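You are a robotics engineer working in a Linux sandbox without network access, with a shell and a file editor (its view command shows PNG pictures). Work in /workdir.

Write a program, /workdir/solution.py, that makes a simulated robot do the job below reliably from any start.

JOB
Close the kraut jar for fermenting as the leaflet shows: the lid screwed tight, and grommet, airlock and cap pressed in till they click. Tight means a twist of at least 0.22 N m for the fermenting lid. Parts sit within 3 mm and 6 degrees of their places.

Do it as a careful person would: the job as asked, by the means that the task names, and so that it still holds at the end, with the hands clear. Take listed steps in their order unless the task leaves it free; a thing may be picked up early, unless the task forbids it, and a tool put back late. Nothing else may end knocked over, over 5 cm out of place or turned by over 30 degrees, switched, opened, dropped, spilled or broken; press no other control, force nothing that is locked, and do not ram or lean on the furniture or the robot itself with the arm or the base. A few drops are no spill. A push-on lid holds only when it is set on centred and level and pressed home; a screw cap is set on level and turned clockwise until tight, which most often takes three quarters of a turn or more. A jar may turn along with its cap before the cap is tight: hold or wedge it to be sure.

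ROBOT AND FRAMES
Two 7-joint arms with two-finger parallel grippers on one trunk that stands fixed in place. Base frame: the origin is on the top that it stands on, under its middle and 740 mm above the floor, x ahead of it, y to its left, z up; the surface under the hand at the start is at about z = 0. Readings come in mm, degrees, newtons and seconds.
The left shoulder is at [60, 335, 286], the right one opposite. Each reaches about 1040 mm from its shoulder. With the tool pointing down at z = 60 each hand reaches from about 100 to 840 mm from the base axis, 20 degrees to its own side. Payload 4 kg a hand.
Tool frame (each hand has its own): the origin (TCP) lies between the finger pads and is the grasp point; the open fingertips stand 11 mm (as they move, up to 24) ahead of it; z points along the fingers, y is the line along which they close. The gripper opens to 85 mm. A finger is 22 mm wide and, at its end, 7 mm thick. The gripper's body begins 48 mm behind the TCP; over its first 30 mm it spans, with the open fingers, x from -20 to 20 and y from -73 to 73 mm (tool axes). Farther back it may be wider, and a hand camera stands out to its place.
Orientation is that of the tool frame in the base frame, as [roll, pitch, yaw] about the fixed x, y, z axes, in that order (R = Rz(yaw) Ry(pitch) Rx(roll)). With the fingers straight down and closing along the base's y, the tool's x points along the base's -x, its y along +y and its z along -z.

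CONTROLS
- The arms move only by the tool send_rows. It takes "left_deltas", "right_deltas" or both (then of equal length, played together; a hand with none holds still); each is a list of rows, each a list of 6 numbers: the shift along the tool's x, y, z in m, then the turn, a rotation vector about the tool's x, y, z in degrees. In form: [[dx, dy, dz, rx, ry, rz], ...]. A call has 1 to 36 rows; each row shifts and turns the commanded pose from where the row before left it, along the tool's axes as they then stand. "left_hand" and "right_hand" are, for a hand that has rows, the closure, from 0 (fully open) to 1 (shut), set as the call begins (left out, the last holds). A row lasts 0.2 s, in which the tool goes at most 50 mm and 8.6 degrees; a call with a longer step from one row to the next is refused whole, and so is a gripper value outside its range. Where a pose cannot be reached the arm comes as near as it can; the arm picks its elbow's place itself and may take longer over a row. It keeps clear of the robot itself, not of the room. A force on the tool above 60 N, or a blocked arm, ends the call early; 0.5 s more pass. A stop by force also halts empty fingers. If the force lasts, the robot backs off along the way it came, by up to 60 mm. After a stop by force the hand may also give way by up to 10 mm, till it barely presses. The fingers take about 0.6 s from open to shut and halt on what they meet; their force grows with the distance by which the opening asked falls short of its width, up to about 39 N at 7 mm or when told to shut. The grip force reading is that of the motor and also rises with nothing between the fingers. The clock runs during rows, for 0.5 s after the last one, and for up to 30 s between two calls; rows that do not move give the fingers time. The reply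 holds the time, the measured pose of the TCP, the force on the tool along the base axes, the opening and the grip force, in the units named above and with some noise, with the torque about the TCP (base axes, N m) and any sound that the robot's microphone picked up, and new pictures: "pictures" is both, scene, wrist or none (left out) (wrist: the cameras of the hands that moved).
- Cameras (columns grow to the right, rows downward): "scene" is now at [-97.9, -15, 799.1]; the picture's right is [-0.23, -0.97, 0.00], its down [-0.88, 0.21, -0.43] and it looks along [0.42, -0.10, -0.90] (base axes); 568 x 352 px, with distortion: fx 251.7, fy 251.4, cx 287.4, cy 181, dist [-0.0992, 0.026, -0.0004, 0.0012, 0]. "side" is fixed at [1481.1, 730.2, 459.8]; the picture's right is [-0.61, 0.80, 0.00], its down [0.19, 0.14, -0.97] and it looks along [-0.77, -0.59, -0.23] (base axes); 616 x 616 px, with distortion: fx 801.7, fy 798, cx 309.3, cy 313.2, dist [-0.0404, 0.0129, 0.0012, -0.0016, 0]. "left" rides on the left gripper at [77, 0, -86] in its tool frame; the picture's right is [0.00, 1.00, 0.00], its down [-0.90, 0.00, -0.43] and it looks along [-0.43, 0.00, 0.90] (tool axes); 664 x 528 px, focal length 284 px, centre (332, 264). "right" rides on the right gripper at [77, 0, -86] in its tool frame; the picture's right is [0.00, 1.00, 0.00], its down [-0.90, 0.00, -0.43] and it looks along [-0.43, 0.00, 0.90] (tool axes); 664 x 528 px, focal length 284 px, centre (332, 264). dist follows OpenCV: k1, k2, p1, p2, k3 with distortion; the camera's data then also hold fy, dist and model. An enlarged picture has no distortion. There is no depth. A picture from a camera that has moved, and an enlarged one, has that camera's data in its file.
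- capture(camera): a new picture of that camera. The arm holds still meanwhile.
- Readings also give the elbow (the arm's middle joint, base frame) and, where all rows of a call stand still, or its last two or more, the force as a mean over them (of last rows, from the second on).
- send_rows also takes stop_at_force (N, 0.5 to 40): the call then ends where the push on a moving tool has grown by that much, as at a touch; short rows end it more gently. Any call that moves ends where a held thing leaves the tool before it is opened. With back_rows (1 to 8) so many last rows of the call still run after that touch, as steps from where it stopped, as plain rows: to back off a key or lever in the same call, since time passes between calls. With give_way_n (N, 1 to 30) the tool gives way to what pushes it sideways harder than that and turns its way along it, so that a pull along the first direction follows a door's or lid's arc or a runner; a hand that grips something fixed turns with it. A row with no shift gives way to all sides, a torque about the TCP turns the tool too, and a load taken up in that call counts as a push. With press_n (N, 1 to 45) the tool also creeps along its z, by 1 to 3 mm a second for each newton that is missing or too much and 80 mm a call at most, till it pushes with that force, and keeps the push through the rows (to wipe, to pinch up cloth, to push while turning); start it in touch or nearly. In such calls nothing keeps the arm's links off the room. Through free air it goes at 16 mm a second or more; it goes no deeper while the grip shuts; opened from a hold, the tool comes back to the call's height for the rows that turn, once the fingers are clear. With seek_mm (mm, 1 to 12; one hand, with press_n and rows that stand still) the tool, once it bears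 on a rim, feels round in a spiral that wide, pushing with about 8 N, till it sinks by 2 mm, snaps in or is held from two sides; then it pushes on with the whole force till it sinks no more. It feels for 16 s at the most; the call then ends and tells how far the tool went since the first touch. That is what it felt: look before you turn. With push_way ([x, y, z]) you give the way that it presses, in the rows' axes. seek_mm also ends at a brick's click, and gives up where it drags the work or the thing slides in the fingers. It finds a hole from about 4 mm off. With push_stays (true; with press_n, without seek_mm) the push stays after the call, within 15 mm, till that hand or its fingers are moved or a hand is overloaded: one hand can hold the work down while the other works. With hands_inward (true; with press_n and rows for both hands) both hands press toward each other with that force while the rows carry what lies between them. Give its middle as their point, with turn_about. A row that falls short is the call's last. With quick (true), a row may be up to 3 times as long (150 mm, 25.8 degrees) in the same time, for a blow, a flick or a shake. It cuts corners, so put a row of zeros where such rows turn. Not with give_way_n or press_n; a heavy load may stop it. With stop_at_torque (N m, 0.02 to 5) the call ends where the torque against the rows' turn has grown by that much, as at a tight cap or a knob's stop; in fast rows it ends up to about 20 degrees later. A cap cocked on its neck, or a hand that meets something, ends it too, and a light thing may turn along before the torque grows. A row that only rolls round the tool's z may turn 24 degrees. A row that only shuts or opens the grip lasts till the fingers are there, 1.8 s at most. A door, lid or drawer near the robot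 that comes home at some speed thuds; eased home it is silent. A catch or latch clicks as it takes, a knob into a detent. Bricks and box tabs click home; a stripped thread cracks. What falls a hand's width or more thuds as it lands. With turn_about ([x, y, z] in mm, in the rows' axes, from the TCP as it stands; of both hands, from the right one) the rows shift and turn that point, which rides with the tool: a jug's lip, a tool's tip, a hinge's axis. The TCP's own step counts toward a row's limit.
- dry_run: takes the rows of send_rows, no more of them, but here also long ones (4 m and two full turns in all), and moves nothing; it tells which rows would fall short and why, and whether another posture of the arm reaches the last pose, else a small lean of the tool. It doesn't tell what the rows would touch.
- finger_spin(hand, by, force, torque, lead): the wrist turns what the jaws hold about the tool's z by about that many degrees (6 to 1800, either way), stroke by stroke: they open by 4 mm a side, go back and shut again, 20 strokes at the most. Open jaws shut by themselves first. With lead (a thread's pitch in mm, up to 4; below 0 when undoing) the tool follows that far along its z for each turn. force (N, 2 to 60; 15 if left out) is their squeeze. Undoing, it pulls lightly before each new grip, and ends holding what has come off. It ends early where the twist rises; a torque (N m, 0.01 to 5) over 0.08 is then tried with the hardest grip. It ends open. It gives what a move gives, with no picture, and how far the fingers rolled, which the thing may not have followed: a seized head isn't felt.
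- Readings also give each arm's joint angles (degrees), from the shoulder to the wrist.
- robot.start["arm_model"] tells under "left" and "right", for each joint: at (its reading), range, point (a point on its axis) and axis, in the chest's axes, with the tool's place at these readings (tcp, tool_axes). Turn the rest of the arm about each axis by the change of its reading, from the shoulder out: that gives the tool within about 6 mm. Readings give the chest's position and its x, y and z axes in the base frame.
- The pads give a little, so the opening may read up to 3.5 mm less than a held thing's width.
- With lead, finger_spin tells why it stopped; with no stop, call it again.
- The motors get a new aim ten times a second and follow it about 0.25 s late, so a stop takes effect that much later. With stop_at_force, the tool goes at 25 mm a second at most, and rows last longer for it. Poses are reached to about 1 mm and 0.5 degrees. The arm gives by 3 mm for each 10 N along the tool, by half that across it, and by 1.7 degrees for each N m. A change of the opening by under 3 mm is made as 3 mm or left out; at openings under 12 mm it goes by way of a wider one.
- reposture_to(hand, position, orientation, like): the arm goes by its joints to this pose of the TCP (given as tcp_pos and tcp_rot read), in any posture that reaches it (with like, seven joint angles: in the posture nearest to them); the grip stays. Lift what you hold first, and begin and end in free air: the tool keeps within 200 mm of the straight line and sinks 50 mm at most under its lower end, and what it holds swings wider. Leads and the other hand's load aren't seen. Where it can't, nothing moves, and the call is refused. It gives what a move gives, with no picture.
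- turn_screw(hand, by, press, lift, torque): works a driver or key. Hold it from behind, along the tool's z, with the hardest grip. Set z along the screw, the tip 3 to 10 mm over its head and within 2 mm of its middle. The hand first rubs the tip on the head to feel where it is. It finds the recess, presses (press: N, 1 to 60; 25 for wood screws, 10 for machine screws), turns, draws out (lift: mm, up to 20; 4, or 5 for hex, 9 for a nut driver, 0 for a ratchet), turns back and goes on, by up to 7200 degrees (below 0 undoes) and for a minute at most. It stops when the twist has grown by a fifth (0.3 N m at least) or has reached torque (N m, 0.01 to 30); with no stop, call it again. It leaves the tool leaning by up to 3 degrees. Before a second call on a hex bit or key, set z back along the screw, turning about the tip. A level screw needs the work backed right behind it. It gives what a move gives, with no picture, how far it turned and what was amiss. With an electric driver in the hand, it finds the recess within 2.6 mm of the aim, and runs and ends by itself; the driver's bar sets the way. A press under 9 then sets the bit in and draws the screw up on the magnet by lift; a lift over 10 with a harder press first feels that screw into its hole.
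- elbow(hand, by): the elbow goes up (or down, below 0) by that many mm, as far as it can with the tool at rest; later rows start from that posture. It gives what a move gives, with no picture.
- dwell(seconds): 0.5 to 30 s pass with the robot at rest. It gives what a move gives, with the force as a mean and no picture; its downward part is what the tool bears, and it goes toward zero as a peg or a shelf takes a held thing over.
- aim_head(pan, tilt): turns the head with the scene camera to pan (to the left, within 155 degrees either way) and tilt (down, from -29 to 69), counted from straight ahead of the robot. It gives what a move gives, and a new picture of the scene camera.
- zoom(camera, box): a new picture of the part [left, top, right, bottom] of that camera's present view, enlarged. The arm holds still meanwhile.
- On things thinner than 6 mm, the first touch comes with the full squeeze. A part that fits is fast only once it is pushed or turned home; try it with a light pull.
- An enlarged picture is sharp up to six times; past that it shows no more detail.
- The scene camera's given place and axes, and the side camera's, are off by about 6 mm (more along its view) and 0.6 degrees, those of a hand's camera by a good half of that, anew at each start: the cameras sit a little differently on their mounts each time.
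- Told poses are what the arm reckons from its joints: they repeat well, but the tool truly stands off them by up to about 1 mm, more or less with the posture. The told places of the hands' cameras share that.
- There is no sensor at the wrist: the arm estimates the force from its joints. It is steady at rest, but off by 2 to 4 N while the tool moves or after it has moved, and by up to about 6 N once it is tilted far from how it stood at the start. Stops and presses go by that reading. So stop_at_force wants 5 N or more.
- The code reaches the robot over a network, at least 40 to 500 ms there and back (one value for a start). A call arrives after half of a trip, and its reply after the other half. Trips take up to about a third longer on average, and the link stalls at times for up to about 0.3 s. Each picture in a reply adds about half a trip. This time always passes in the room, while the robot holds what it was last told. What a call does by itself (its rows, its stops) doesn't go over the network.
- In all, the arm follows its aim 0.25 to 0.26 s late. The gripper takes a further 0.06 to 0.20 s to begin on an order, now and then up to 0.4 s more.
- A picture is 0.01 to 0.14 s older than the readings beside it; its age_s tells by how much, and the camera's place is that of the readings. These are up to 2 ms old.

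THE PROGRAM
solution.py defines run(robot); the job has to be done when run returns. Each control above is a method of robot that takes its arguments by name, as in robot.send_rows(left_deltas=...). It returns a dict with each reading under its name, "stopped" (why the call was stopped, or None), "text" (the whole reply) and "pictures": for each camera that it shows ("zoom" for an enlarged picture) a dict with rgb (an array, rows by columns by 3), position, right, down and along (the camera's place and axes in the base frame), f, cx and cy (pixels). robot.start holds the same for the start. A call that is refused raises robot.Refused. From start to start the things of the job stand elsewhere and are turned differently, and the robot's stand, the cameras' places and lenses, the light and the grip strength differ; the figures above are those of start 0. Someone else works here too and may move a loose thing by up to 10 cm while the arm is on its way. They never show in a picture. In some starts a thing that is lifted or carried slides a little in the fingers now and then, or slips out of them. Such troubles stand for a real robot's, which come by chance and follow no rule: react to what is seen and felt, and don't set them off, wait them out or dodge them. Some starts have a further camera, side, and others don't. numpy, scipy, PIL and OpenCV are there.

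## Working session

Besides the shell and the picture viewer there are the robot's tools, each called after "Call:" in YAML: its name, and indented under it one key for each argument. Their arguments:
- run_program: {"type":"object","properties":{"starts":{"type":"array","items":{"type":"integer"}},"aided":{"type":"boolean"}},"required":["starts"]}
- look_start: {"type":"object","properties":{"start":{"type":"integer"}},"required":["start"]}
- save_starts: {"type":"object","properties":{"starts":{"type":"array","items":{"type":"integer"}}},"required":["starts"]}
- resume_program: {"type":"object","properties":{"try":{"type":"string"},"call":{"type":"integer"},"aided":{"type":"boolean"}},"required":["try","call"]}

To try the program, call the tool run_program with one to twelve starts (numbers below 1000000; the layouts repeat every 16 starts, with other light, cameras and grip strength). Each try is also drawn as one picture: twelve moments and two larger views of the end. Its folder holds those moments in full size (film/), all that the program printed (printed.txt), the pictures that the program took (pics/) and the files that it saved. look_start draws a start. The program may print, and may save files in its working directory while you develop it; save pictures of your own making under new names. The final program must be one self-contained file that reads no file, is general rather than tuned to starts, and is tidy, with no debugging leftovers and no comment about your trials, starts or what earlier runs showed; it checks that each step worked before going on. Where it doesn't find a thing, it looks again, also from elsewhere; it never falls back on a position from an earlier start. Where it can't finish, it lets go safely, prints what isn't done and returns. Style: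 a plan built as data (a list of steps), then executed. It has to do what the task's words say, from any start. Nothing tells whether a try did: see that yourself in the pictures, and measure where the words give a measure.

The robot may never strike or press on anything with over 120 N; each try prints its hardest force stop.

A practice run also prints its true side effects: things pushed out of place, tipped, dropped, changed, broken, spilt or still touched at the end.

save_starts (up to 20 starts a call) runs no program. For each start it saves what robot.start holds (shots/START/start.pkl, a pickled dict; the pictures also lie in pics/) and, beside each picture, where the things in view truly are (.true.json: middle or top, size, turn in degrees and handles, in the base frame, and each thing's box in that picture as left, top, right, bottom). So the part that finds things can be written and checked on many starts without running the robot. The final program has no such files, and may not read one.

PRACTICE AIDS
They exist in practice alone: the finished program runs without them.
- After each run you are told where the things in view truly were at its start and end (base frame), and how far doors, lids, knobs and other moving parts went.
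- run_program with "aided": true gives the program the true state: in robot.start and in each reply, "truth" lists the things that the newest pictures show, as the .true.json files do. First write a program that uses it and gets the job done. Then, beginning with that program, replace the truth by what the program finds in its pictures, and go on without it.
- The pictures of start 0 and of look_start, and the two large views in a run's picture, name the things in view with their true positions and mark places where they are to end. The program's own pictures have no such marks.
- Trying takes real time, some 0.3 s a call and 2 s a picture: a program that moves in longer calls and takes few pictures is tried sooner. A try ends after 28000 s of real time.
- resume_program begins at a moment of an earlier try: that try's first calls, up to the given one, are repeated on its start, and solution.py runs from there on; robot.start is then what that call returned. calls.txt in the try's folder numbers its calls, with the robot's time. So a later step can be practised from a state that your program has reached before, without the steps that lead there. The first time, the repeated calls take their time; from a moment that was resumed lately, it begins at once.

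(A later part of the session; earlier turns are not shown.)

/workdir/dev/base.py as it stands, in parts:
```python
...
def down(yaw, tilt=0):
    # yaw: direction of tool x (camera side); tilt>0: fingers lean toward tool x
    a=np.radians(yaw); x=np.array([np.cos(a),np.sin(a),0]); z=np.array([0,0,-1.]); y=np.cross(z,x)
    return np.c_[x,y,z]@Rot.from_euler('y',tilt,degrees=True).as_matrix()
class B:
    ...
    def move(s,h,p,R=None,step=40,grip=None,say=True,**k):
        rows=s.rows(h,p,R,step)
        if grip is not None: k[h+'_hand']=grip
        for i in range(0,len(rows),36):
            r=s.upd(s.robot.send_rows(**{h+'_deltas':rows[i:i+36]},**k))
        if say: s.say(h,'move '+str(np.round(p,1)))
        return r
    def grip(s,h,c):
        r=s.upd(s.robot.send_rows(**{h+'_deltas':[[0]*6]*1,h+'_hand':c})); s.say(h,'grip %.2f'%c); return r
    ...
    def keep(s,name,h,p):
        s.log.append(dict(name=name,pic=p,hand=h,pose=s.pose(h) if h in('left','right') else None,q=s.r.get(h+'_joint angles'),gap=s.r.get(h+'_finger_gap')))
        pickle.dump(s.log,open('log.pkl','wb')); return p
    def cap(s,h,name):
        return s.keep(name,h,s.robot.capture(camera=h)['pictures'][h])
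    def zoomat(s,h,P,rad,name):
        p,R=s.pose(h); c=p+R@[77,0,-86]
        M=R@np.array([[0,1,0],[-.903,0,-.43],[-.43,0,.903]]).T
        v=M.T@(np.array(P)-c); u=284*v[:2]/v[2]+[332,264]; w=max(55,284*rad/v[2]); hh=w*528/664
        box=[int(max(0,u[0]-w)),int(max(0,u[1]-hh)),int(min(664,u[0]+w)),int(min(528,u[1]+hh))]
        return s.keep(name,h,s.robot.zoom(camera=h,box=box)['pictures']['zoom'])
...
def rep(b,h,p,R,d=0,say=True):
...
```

View /tmp/a.png

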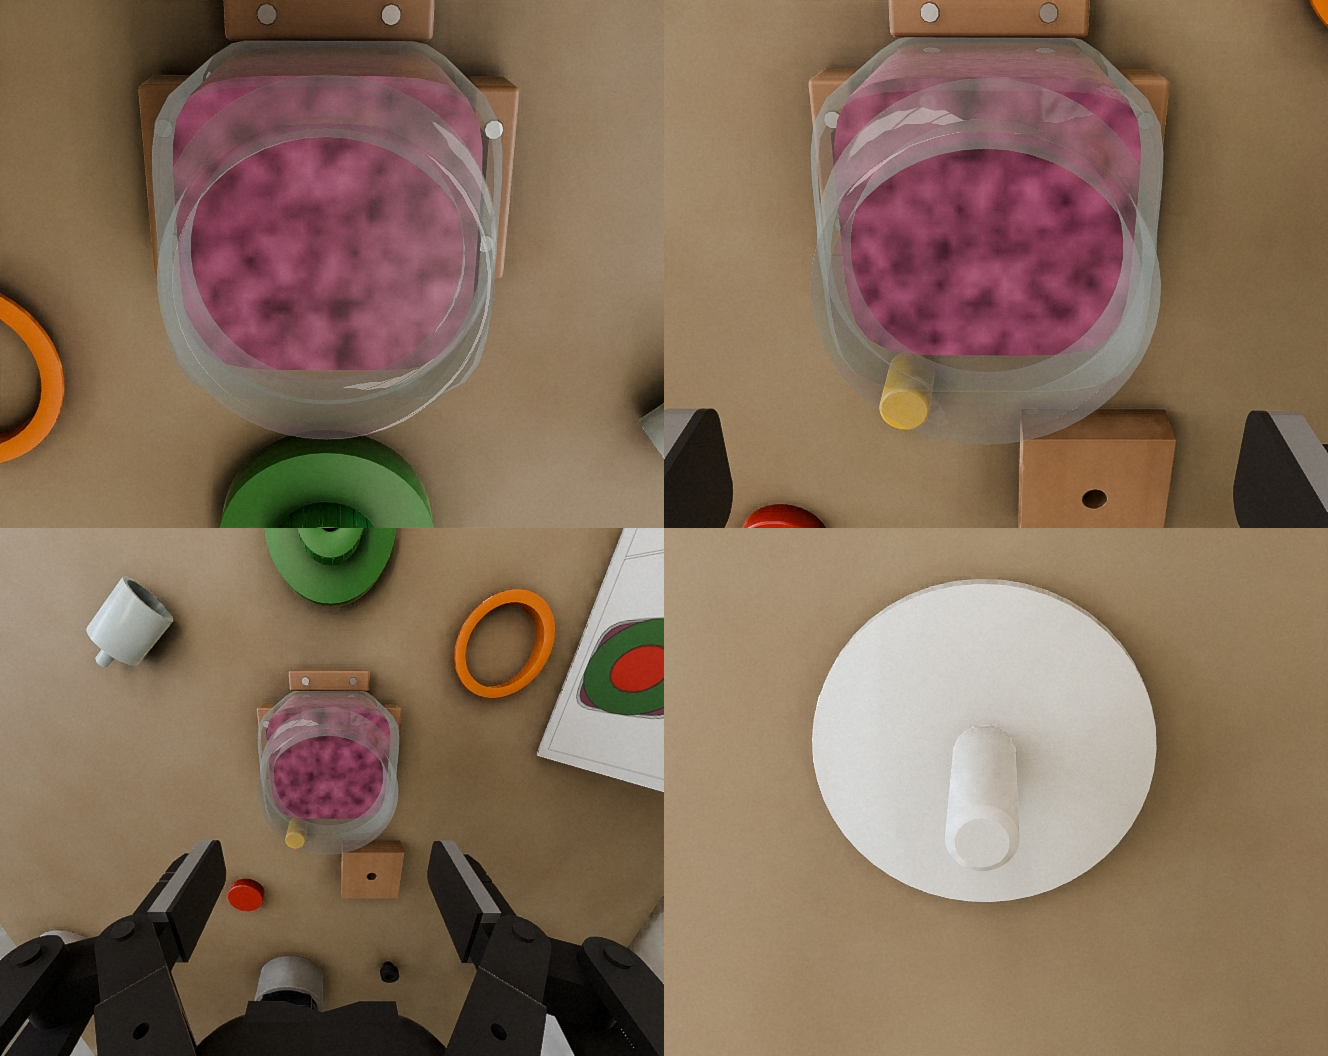

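```bash
cd /workdir
cp runs/004_start0/log.pkl dev/log_jar0.pkl
cat > dev/e2.py <<'E'
def run(robot):
    b=B(robot); h='left'
    b.move(h,[653,164,220])
    for n,P in dict(lid=[547,-61,19],cup=[479,106,19],cap=[180,49,7],block=[228,-110,12],bell=[284,-23,16],grommet=[29,-151,10]).items():
        for yaw in (dict(cup=(0,-25,65),bell=(60,),grommet=(-90,),block=(-90,),cap=(0,)).get(n,(0,))):
            if rep(b,h,[P[0],P[1],220],down(yaw),30 if n=='grommet' else 0) is None: continue
            b.move(h,[P[0],P[1],100])
            b.zoomat(h,P,60,f'{n}_{yaw}')
            b.move(h,[P[0],P[1],220],say=False)
    rep(b,h,[400,200,250],down(0))
    for c in (0,.2,.45,.55,.67,.75,.86,1):
        b.grip(h,c); b.cap(h,f'f_{c}')
    rep(b,h,[400,200,250],down(36))
    for c in (0,.45,.75,1):
        b.grip(h,c)
        p=robot.start['pictures']['side'] if 'side' in robot.start['pictures'] else robot.capture(camera='side')['pictures']['side']
        v=np.array([p['right'],p['down'],p['along']])@([400,200,310]-p['position']); u=v[:2]/v[2]*p['f']+[p['cx'],p['cy']]
        b.keep(f'sidef_{c}','left',robot.zoom(camera='side',box=[int(u[0]-70),int(u[1]-70),int(u[0]+70),int(u[1]+70)])['pictures']['zoom'])
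    rep(b,h,[400,200,250],down(126))
    b.keep(f'sidef_x','left',robot.zoom(camera='side',box=[int(u[0]-90),int(u[1]-110),int(u[0]+90),int(u[1]+70)])['pictures']['zoom'])
    b.grip(h,0)
    rep(b,h,[350,280,400],down(0))
    h='right'
    rep(b,h,[470,-209,300],down(90)); b.move(h,[470,-209,130]); b.zoomat(h,[470,-209,6],60,'seal'); b.move(h,[470,-209,220])
    rep(b,h,[666,-51,200],down(90)); b.move(h,[666,-51,100]); b.zoomat(h,[666,-51,13],60,'weight'); b.move(h,[666,-51,200])
    rep(b,h,[350,-280,400],down(0))
    b.keep('scene','scene',robot.aim_head(pan=0,tilt=69)['pictures']['scene'])
    b.keep('side','side',robot.capture(camera='side')['pictures']['side'])
E
cat dev/base.py dev/e2.py > solution.py
```

```text
(no output)
```

Call:
resume_program:
  try: "004_start0"
  call: 73

```text
start 0: the program ran to its end; ended at 227 s after 78 calls; force stops 0; side effects: none; picture: runs/005_start0/film.png
truly, at the start (base frame, mm): stemmed press plate middle [653.0, 164.0, 20.0], turned -170.0 degrees; stoneware weight middle [666.0, -51.0, 13.0], turned -132.0 degrees; lip seal middle [470.0, -209.0, 6.0], turned 5.0 degrees; airlock bell middle [284.0, -23.0, 16.0], turned -47.0 degrees; fermenting lid middle [547.0, -61.0, 19.0], turned 113.0 degrees; rubber grommet middle [29.0, -151.0, 10.0], turned -166.0 degrees; airlock cup middle [479.0, 106.0, 19.0], turned 65.0 degrees; airlock cap middle [180.0, 49.0, 7.0], turned -87.0 degrees; fermenting jar leaflet middle [576.0, -380.0, 133.0], turned 177.0 degrees; square kraut jar middle [388.0, -60.0, 68.0], turned 180.0 degrees; airlock block middle [228.0, -110.0, 12.0], turned 180.0 degrees
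truly, at the end (base frame, mm): stemmed press plate middle [653.0, 164.0, 20.0], turned -170.0 degrees; stoneware weight middle [666.0, -51.0, 13.0], turned -132.0 degrees; lip seal middle [470.0, -209.0, 6.0], turned 5.0 degrees; airlock bell middle [284.0, -23.0, 16.0], turned -47.0 degrees; fermenting lid middle [547.0, -61.0, 19.0], turned 113.0 degrees; rubber grommet middle [29.0, -151.0, 10.0], turned -166.0 degrees; airlock cup middle [479.0, 106.0, 19.0], turned 65.0 degrees; airlock cap middle [180.0, 49.0, 7.0], turned -87.0 degrees; fermenting jar leaflet middle [576.0, -380.0, 133.0], turned 177.0 degrees; square kraut jar middle [388.0, -60.0, 68.0], turned -180.0 degrees; airlock block middle [228.0, -110.0, 12.0], turned 180.0 degrees
6.1] F [-0.6, -0.7, -0.3] T [0.2, -0.07, -0.03] gap 21.1 0.0 q [22.8, 11.2, 2.6, 105.1, -0.8, 63.8, -55.9] el [137.9, 303.0, 699.2] 
grip 1.00 t 189.2 [400.1, 199.8, 250.0] [179.9, 0.1, 36.1] F [-0.6, -0.8, -0.3] T [0.23, -0.09, -0.03] gap 0.0 28.2 q [22.8, 11.2, 2.6, 105.1, -0.8, 63.8, -55.9] el [137.9, 303.0, 699.2] 
rep [400 200 250] like [  21.   11.    0.  105.    0.   64. -147.] dt 5.7 t 194.9 [400.2, 200.3, 249.9] [-180.0, 0.0, 125.7] F [-0.6, -1.6, 0.7] T [0.37, 0.03, -0.07] gap 0.0 29.0 q [23.5, 11.2, 3.4, 105.1, -0.7, 63.7, -145.6] el [137.0, 302.0, 699.1] 
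grip 0.00 t 196.6 [400.2, 200.4, 249.6] [180.0, 0.0, 126.0] F [-0.8, -1.9, 0.8] T [0.35, -0.09, -0.09] gap 85.2 0.1 q [23.6, 11.2, 3.5, 105.1, -0.7, 63.7, -145.9] el [137.0, 302.0, 699.1] 
rep [350 280 400] like [ 10.  -3.   0.  92.  -0.  91. -10.] dt 7.8 t 204.4 [350.0, 280.0, 400.0] [-179.9, -0.1, 0.1] F [0.7, -1.5, 0.4] T [0.45, 0.14, -0.06] gap 85.2 0.0 q [11.2, -2.8, 1.5, 92.2, 0.2, 90.6, -9.8] el [41.0, 339.0, 706.1] 
rep [ 470 -209  300] like [16. 17.  0. 87. -0. 76. 74.] dt 5.0 t 209.4 [470.5, -209.0, 299.7] [-179.9, 0.2, 90.0] F [1.4, 2.0, -1.5] T [-0.27, 0.18, -0.03] gap 85.2 0.1 q [14.2, 17.3, -3.0, 87.2, 1.1, 75.7, 72.7] el [182.0, -304.9, 688.0] 
move [ 470 -209  130] t 211.2 [470.2, -208.4, 130.4] [-179.9, 0.2, 90.0] F [2.1, -0.6, 0.3] T [0.0, 0.4, 0.0] gap 85.2 0.0 q [15.4, 28.5, -1.5, 104.9, 1.2, 46.8, 72.5] el [255.1, -282.0, 655.7] 
move [ 470 -209  220] t 213.5 [470.5, -209.7, 219.1] [-179.9, 0.2, 90.0] F [0.2, -0.4, -1.9] T [0.04, 0.14, -0.1] gap 85.2 0.1 q [14.7, 21.3, -2.2, 97.1, 1.1, 61.8, 72.7] el [209.1, -297.0, 677.9] 
rep [666 -51 200] like [25. 57.  0. 34.  0. 89. 65.] dt 4.3 t 217.8 [666.2, -50.9, 200.2] [-180.0, -0.3, 90.0] F [1.7, -0.3, -1.6] T [0.0, 0.24, -0.01] gap 85.2 0.0 q [24.4, 57.0, -0.3, 34.1, 0.0, 88.9, 65.4] el [382.9, -189.0, 515.1] 
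move [666 -51 100] t 219.2 [665.6, -51.7, 99.2] [180.0, 0.2, 90.0] F [0.9, 0.1, 0.1] T [-0.03, 0.15, 0.01] gap 85.2 0.0 q [24.4, 60.1, -0.7, 45.9, 0.7, 74.1, 65.1] el [394.0, -183.7, 496.1] 
move [666 -51 200] t 220.8 [665.7, -51.6, 200.6] [179.9, 0.1, 90.0] F [2.4, 0.2, -1.4] T [-0.01, 0.47, 0.03] gap 85.2 0.1 q [24.4, 56.9, -1.0, 34.2, 0.9, 88.9, 65.1] el [383.0, -189.9, 516.0] 
rep [ 350 -280  400] like [ 10.  -3.   0.  92.   0.  91. -10.] dt 4.5 t 225.3 [349.7, -280.1, 400.2] [179.9, 0.1, -0.1] F [1.7, 0.7, -3.4] T [-0.07, 0.32, -0.18] gap 85.2 0.1 q [13.0, -2.8, 3.1, 92.1, 0.3, 90.8, -10.0] el [41.1, -340.1, 706.0]
```

```bash
cd /workdir; grep -i -E "refus|stop" runs/005_start0/printed.txt|cut -c1-300; cp runs/005_start0/log.pkl dev/log_parts0.pkl; cat > dev/mont.py <<'E'
import cv2,numpy as np
def mont(ims,path,cols=3,w=560,names=None):
    h=int(w*528/664); out=[]
    for k,i in enumerate(ims):
        s=min(w/i.shape[1],h/i.shape[0]); j=cv2.resize(np.ascontiguousarray(i),None,fx=s,fy=s,interpolation=cv2.INTER_AREA); c=np.zeros((h,w,3),np.uint8); c[:j.shape[0],:j.shape[1]]=j[:h,:w]
        if names: cv2.putText(c,str(names[k]),(4,16),0,.5,(0,255,255),1)
        out.append(c)
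    while len(out)%cols: out.append(np.zeros_like(out[0]))
    cv2.imwrite(path,np.vstack([np.hstack(out[r:r+cols]) for r in range(0,len(out),cols)])[...,::-1])
E
python3 - <<'E'
import pickle,sys
sys.path.insert(0,'/workdir/dev'); from mont import mont
L=pickle.load(open('/workdir/dev/log_parts0.pkl','rb'))
d={l['name']:l['pic']['rgb'] for l in L}; print(list(d))
n=['lid_0','cup_0','cup_65','cap_0','block_-90','bell_60','grommet_-90','seal','weight']
mont([d[k] for k in n if k in d],'/tmp/a.png',w=500)
n=['sidef_0','sidef_0.45','sidef_1','sidef_x','f_0.67','side']
mont([d[k] for k in n],'/tmp/b.png',w=560)
E
```

```text
['lid_0', 'cup_0', 'cup_-25', 'cup_65', 'cap_0', 'block_-90', 'bell_60', 'grommet_-90', 'f_0', 'f_0.2', 'f_0.45', 'f_0.55', 'f_0.67', 'f_0.75', 'f_0.86', 'f_1', 'sidef_0', 'sidef_0.45', 'sidef_0.75', 'sidef_1', 'sidef_x', 'seal', 'weight', 'scene', 'side']
```

View /tmp/a.png

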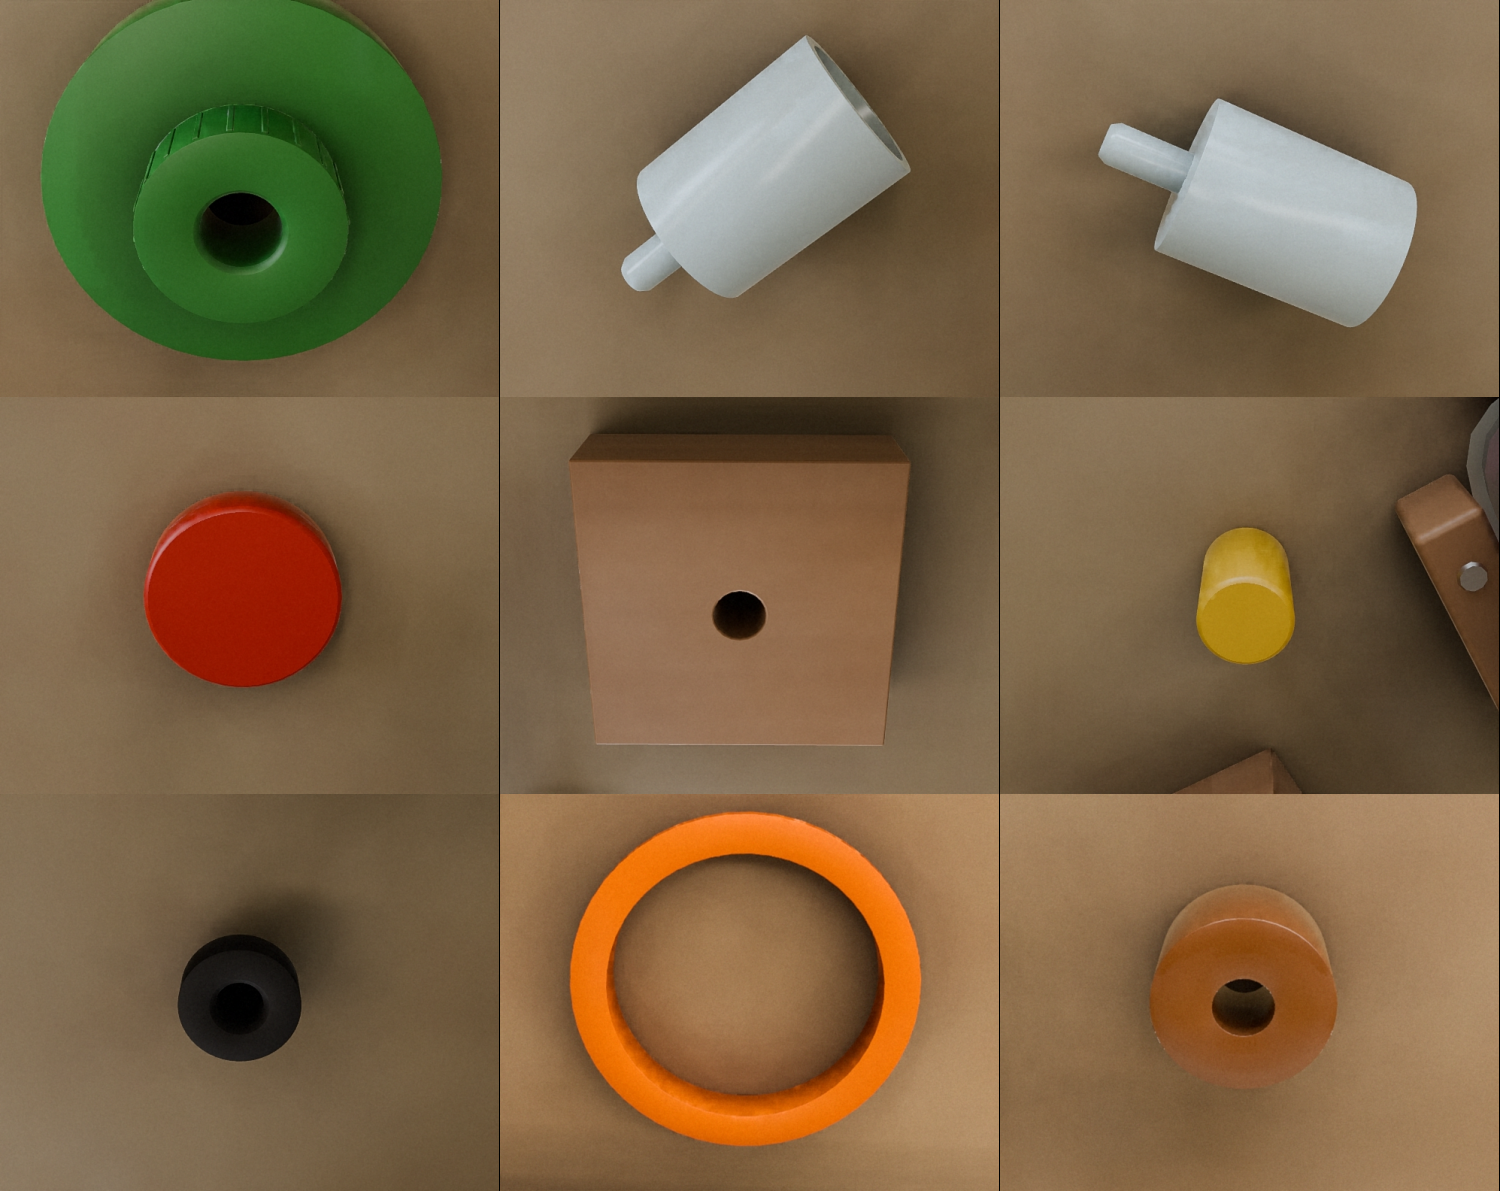

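View /tmp/b.png

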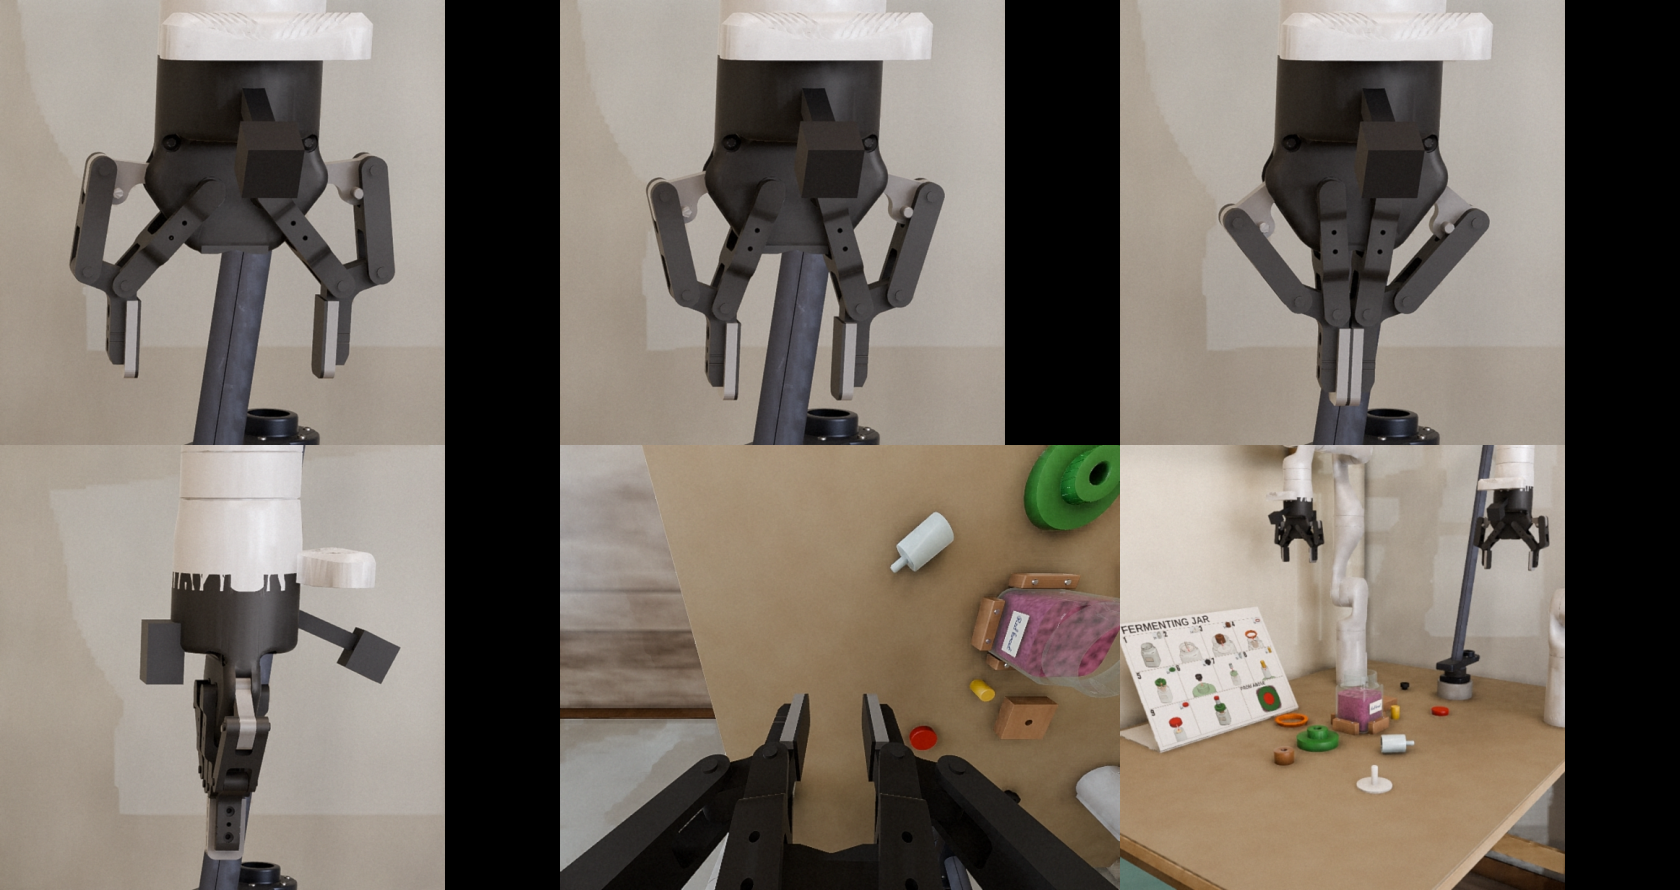

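```bash
cd /workdir
python3 - <<'E'
import pickle,sys,cv2,numpy as np,json
L=pickle.load(open('/workdir/dev/log_parts0.pkl','rb'))
d={l['name']:l for l in L}
# rectified side views with mm grid
def rect(p,C,half,s=8,img=None):
    img=p['rgb'] if img is None else img
    C=np.array(C,float); o=np.array(p['position']); v=C-o; v[2]=0; v/=np.linalg.norm(v); r=np.array([v[1],-v[0],0])
    a=np.arange(-half[0],half[0],1/s); z=np.arange(half[2],half[1],-1/s)
    P=C+a[None,:,None]*r+z[:,None,None]*np.array([0,0,1.])
    q=(P-o)@np.array([p['right'],p['down'],p['along']]).T; uv=(q[...,:2]/q[...,2:]*p['f']+[p['cx'],p['cy']]).astype(np.float32)
    out=cv2.remap(img,uv[...,0],uv[...,1],cv2.INTER_CUBIC)
    for x in range(-half[0]//10*10,half[0],10):
        cv2.line(out,(int((x+half[0])*s),0),(int((x+half[0])*s),2000),(0,255,255),1); cv2.putText(out,str(x),(int((x+half[0])*s)+2,12),0,.4,(0,0,255),1)
    for x in range(half[1]//10*10,half[2],10):
        cv2.line(out,(0,int((half[2]-x)*s)),(3000,int((half[2]-x)*s)),(0,255,255),1); cv2.putText(out,str(x),(2,int((half[2]-x)*s)-2),0,.4,(0,0,255),1)
    return out
o=[]
for n in('sidef_0','sidef_0.45','sidef_1'):
    l=d[n]; im=(255*(l['pic']['rgb']/255.)**.6).astype(np.uint8); o.append(rect(l['pic'],l['pose'][0],(90,-40,150),3,im))
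l=d['sidef_x']; o2=rect(l['pic'],l['pose'][0],(120,-40,200),3)
a=np.hstack(o); b=np.zeros((720,a.shape[1],3),np.uint8); b[:,:720]=o2
cv2.imwrite('/tmp/a.png',np.vstack([a,b])[...,::-1])
E
```

```text
(no output)
```

View /tmp/a.png

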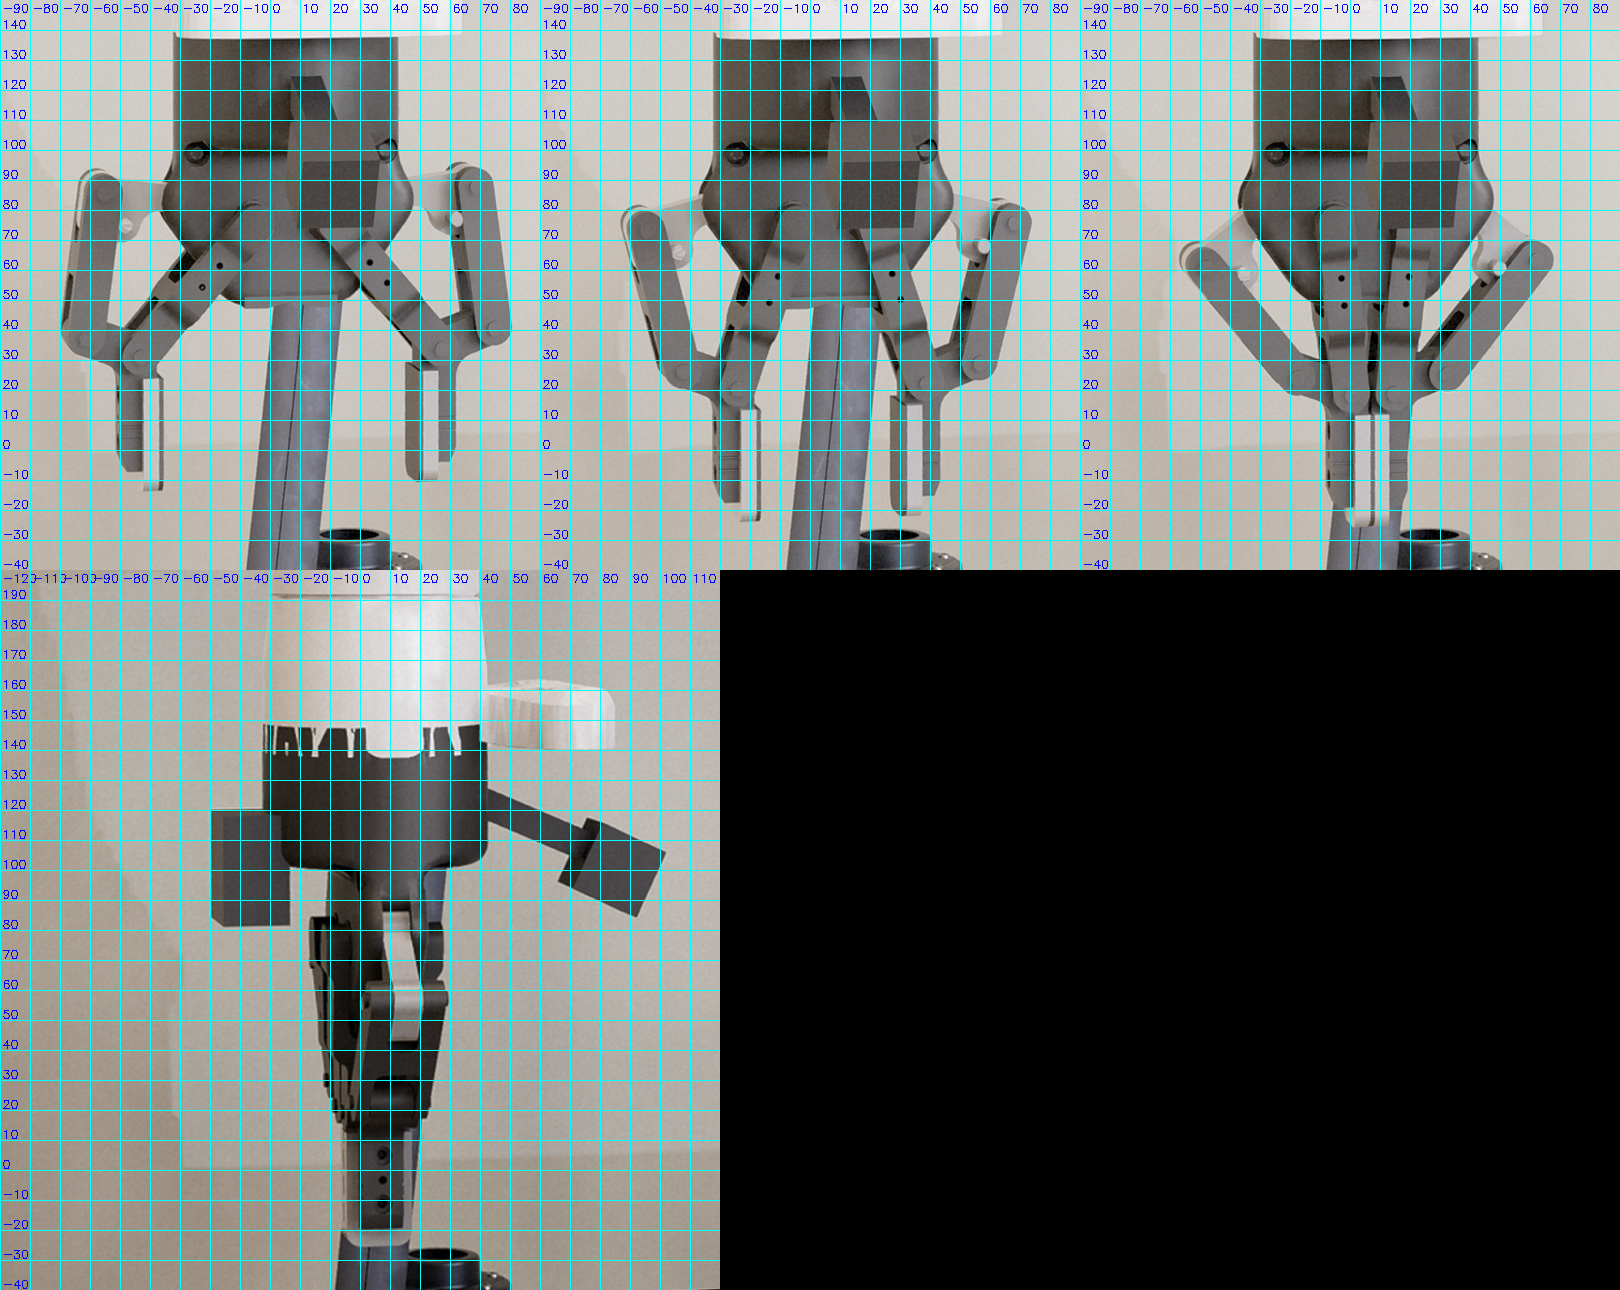

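```bash
cd /workdir
cat > dev/p1_geom.py <<'E'
# ----------------------------------------------------------------------------- geometry

UP = np.array([0.0, 0.0, 1.0])


def vec(*values):
    return np.array(values, float)


def unit(v):
    return v / max(np.linalg.norm(v), 1e-12)


def heading(degrees):
    return vec(np.cos(np.radians(degrees)), np.sin(np.radians(degrees)), 0)


def bearing(v):
    return float(np.degrees(np.arctan2(v[1], v[0])))


def wrap(degrees):
    return (degrees + 180) % 360 - 180


def angle_between(a, b):
    return float(np.degrees(np.arccos(np.clip(unit(a) @ unit(b), -1, 1))))


def turn(rotation_vector):
    """Rotation matrix of a rotation vector in degrees."""
    return cv2.Rodrigues(np.radians(np.asarray(rotation_vector, float)))[0]


def turn_onto(a, b):
    """The smallest rotation that takes the direction a to the direction b."""
    axis = np.cross(a, b)
    if np.linalg.norm(axis) < 1e-9:
        axis = np.cross(a, vec(0.6, 0.8, 0.01))
    return turn(unit(axis) * angle_between(a, b))


class Pose:
    """A rigid placement: origin p (mm) and axes R."""

    def __init__(self, p=(0, 0, 0), R=np.eye(3)):
        self.p, self.R = np.array(p, float), np.array(R, float)

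    def __matmul__(self, other):
        return Pose(self.p + self.R @ other.p, self.R @ other.R)

    @property
    def z(self):
        return self.R[:, 2]

    def inverse(self):
        return Pose(-self.R.T @ self.p, self.R.T)

    def carry(self, points):
        return np.asarray(points) @ self.R.T + self.p

    def local(self, points):
        return (np.asarray(points) - self.p) @ self.R

    def shifted(self, by):
        return Pose(self.p + by, self.R)

    def nudged(self, step, about=(0, 0, 0)):
        """Shifted by step[:3] and turned by step[3:] (degrees) about one of its own points."""
        R = turn(step[3:]) @ self.R
        return Pose(self.carry(about) + step[:3] - R @ np.asarray(about, float), R)

    def step_to(self, other):
        return np.r_[other.p - self.p, Rotation.from_matrix(other.R @ self.R.T).as_rotvec(degrees=True)]


def hand_axes(yaw, lean=0.0, lean_yaw=None):
    """Tool axes with the camera toward yaw, and the wrist leaning over toward lean_yaw."""
    x = heading(yaw)
    way = heading(yaw if lean_yaw is None else lean_yaw)
    return turn(np.cross(UP, way) * lean) @ np.c_[x, np.cross(-UP, x), -UP]
E
cat > dev/p0_head.py <<'E'
import cv2
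import numpy as np
from scipy.spatial.transform import Rotation

E
python3 - <<'E'
import pickle,sys,cv2,numpy as np,json
def rect(p,C,half,s=8,img=None):
    img=p['rgb'] if img is None else img
    C=np.array(C,float); o=np.array(p['position']); v=C-o; v[2]=0; v/=np.linalg.norm(v); r=np.array([v[1],-v[0],0])
    a=np.arange(-half[0],half[0],1/s); z=np.arange(half[2],half[1],-1/s)
    P=C+a[None,:,None]*r+z[:,None,None]*np.array([0,0,1.])
    q=(P-o)@np.array([p['right'],p['down'],p['along']]).T; uv=(q[...,:2]/q[...,2:]*p['f']+[p['cx'],p['cy']]).astype(np.float32)
    out=cv2.remap(img,uv[...,0],uv[...,1],cv2.INTER_CUBIC); o2=out.copy()
    for x in range(-half[0]//10*10,half[0],10):
        cv2.line(out,(int((x+half[0])*s),0),(int((x+half[0])*s),2000),(0,255,255),1); cv2.putText(out,str(x),(int((x+half[0])*s)+2,12),0,.4,(0,0,255),1)
    for x in range(half[1]//10*10,half[2],10):
        cv2.line(out,(0,int((half[2]-x)*s)),(3000,int((half[2]-x)*s)),(0,255,255),1); cv2.putText(out,str(x),(2,int((half[2]-x)*s)-2),0,.4,(0,0,255),1)
    return cv2.addWeighted(out,.5,o2,.5,0)
def L(i):
    p=json.load(open(f'/workdir/runs/002_start0/pics/00{i}_zoom.json')); p['rgb']=cv2.imread(f'/workdir/runs/002_start0/pics/00{i}_zoom.png')[...,::-1].copy(); p['rgb']=(255*(p['rgb']/255.)**.75).astype(np.uint8); return p
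c=np.zeros((1100,1700,3),np.uint8)
def put(im,x,y): c[y:y+im.shape[0],x:x+im.shape[1]]=im
put(rect(L(6),[388,-60,0],(75,-20,160),6),0,0)
put(rect(L(7),[470,-209,0],(60,-15,35),6),910,0)
put(rect(L(7),[547,-61,0],(60,-20,55),6),910,310)
put(rect(L(9),[29,-151,0],(30,-15,35),6),910,780)
put(rect(L(9),[180,49,0],(34,-15,35),6),1280,780)
cv2.imwrite('/tmp/a.png',c[...,::-1])
E
```

```text
(no output)
```

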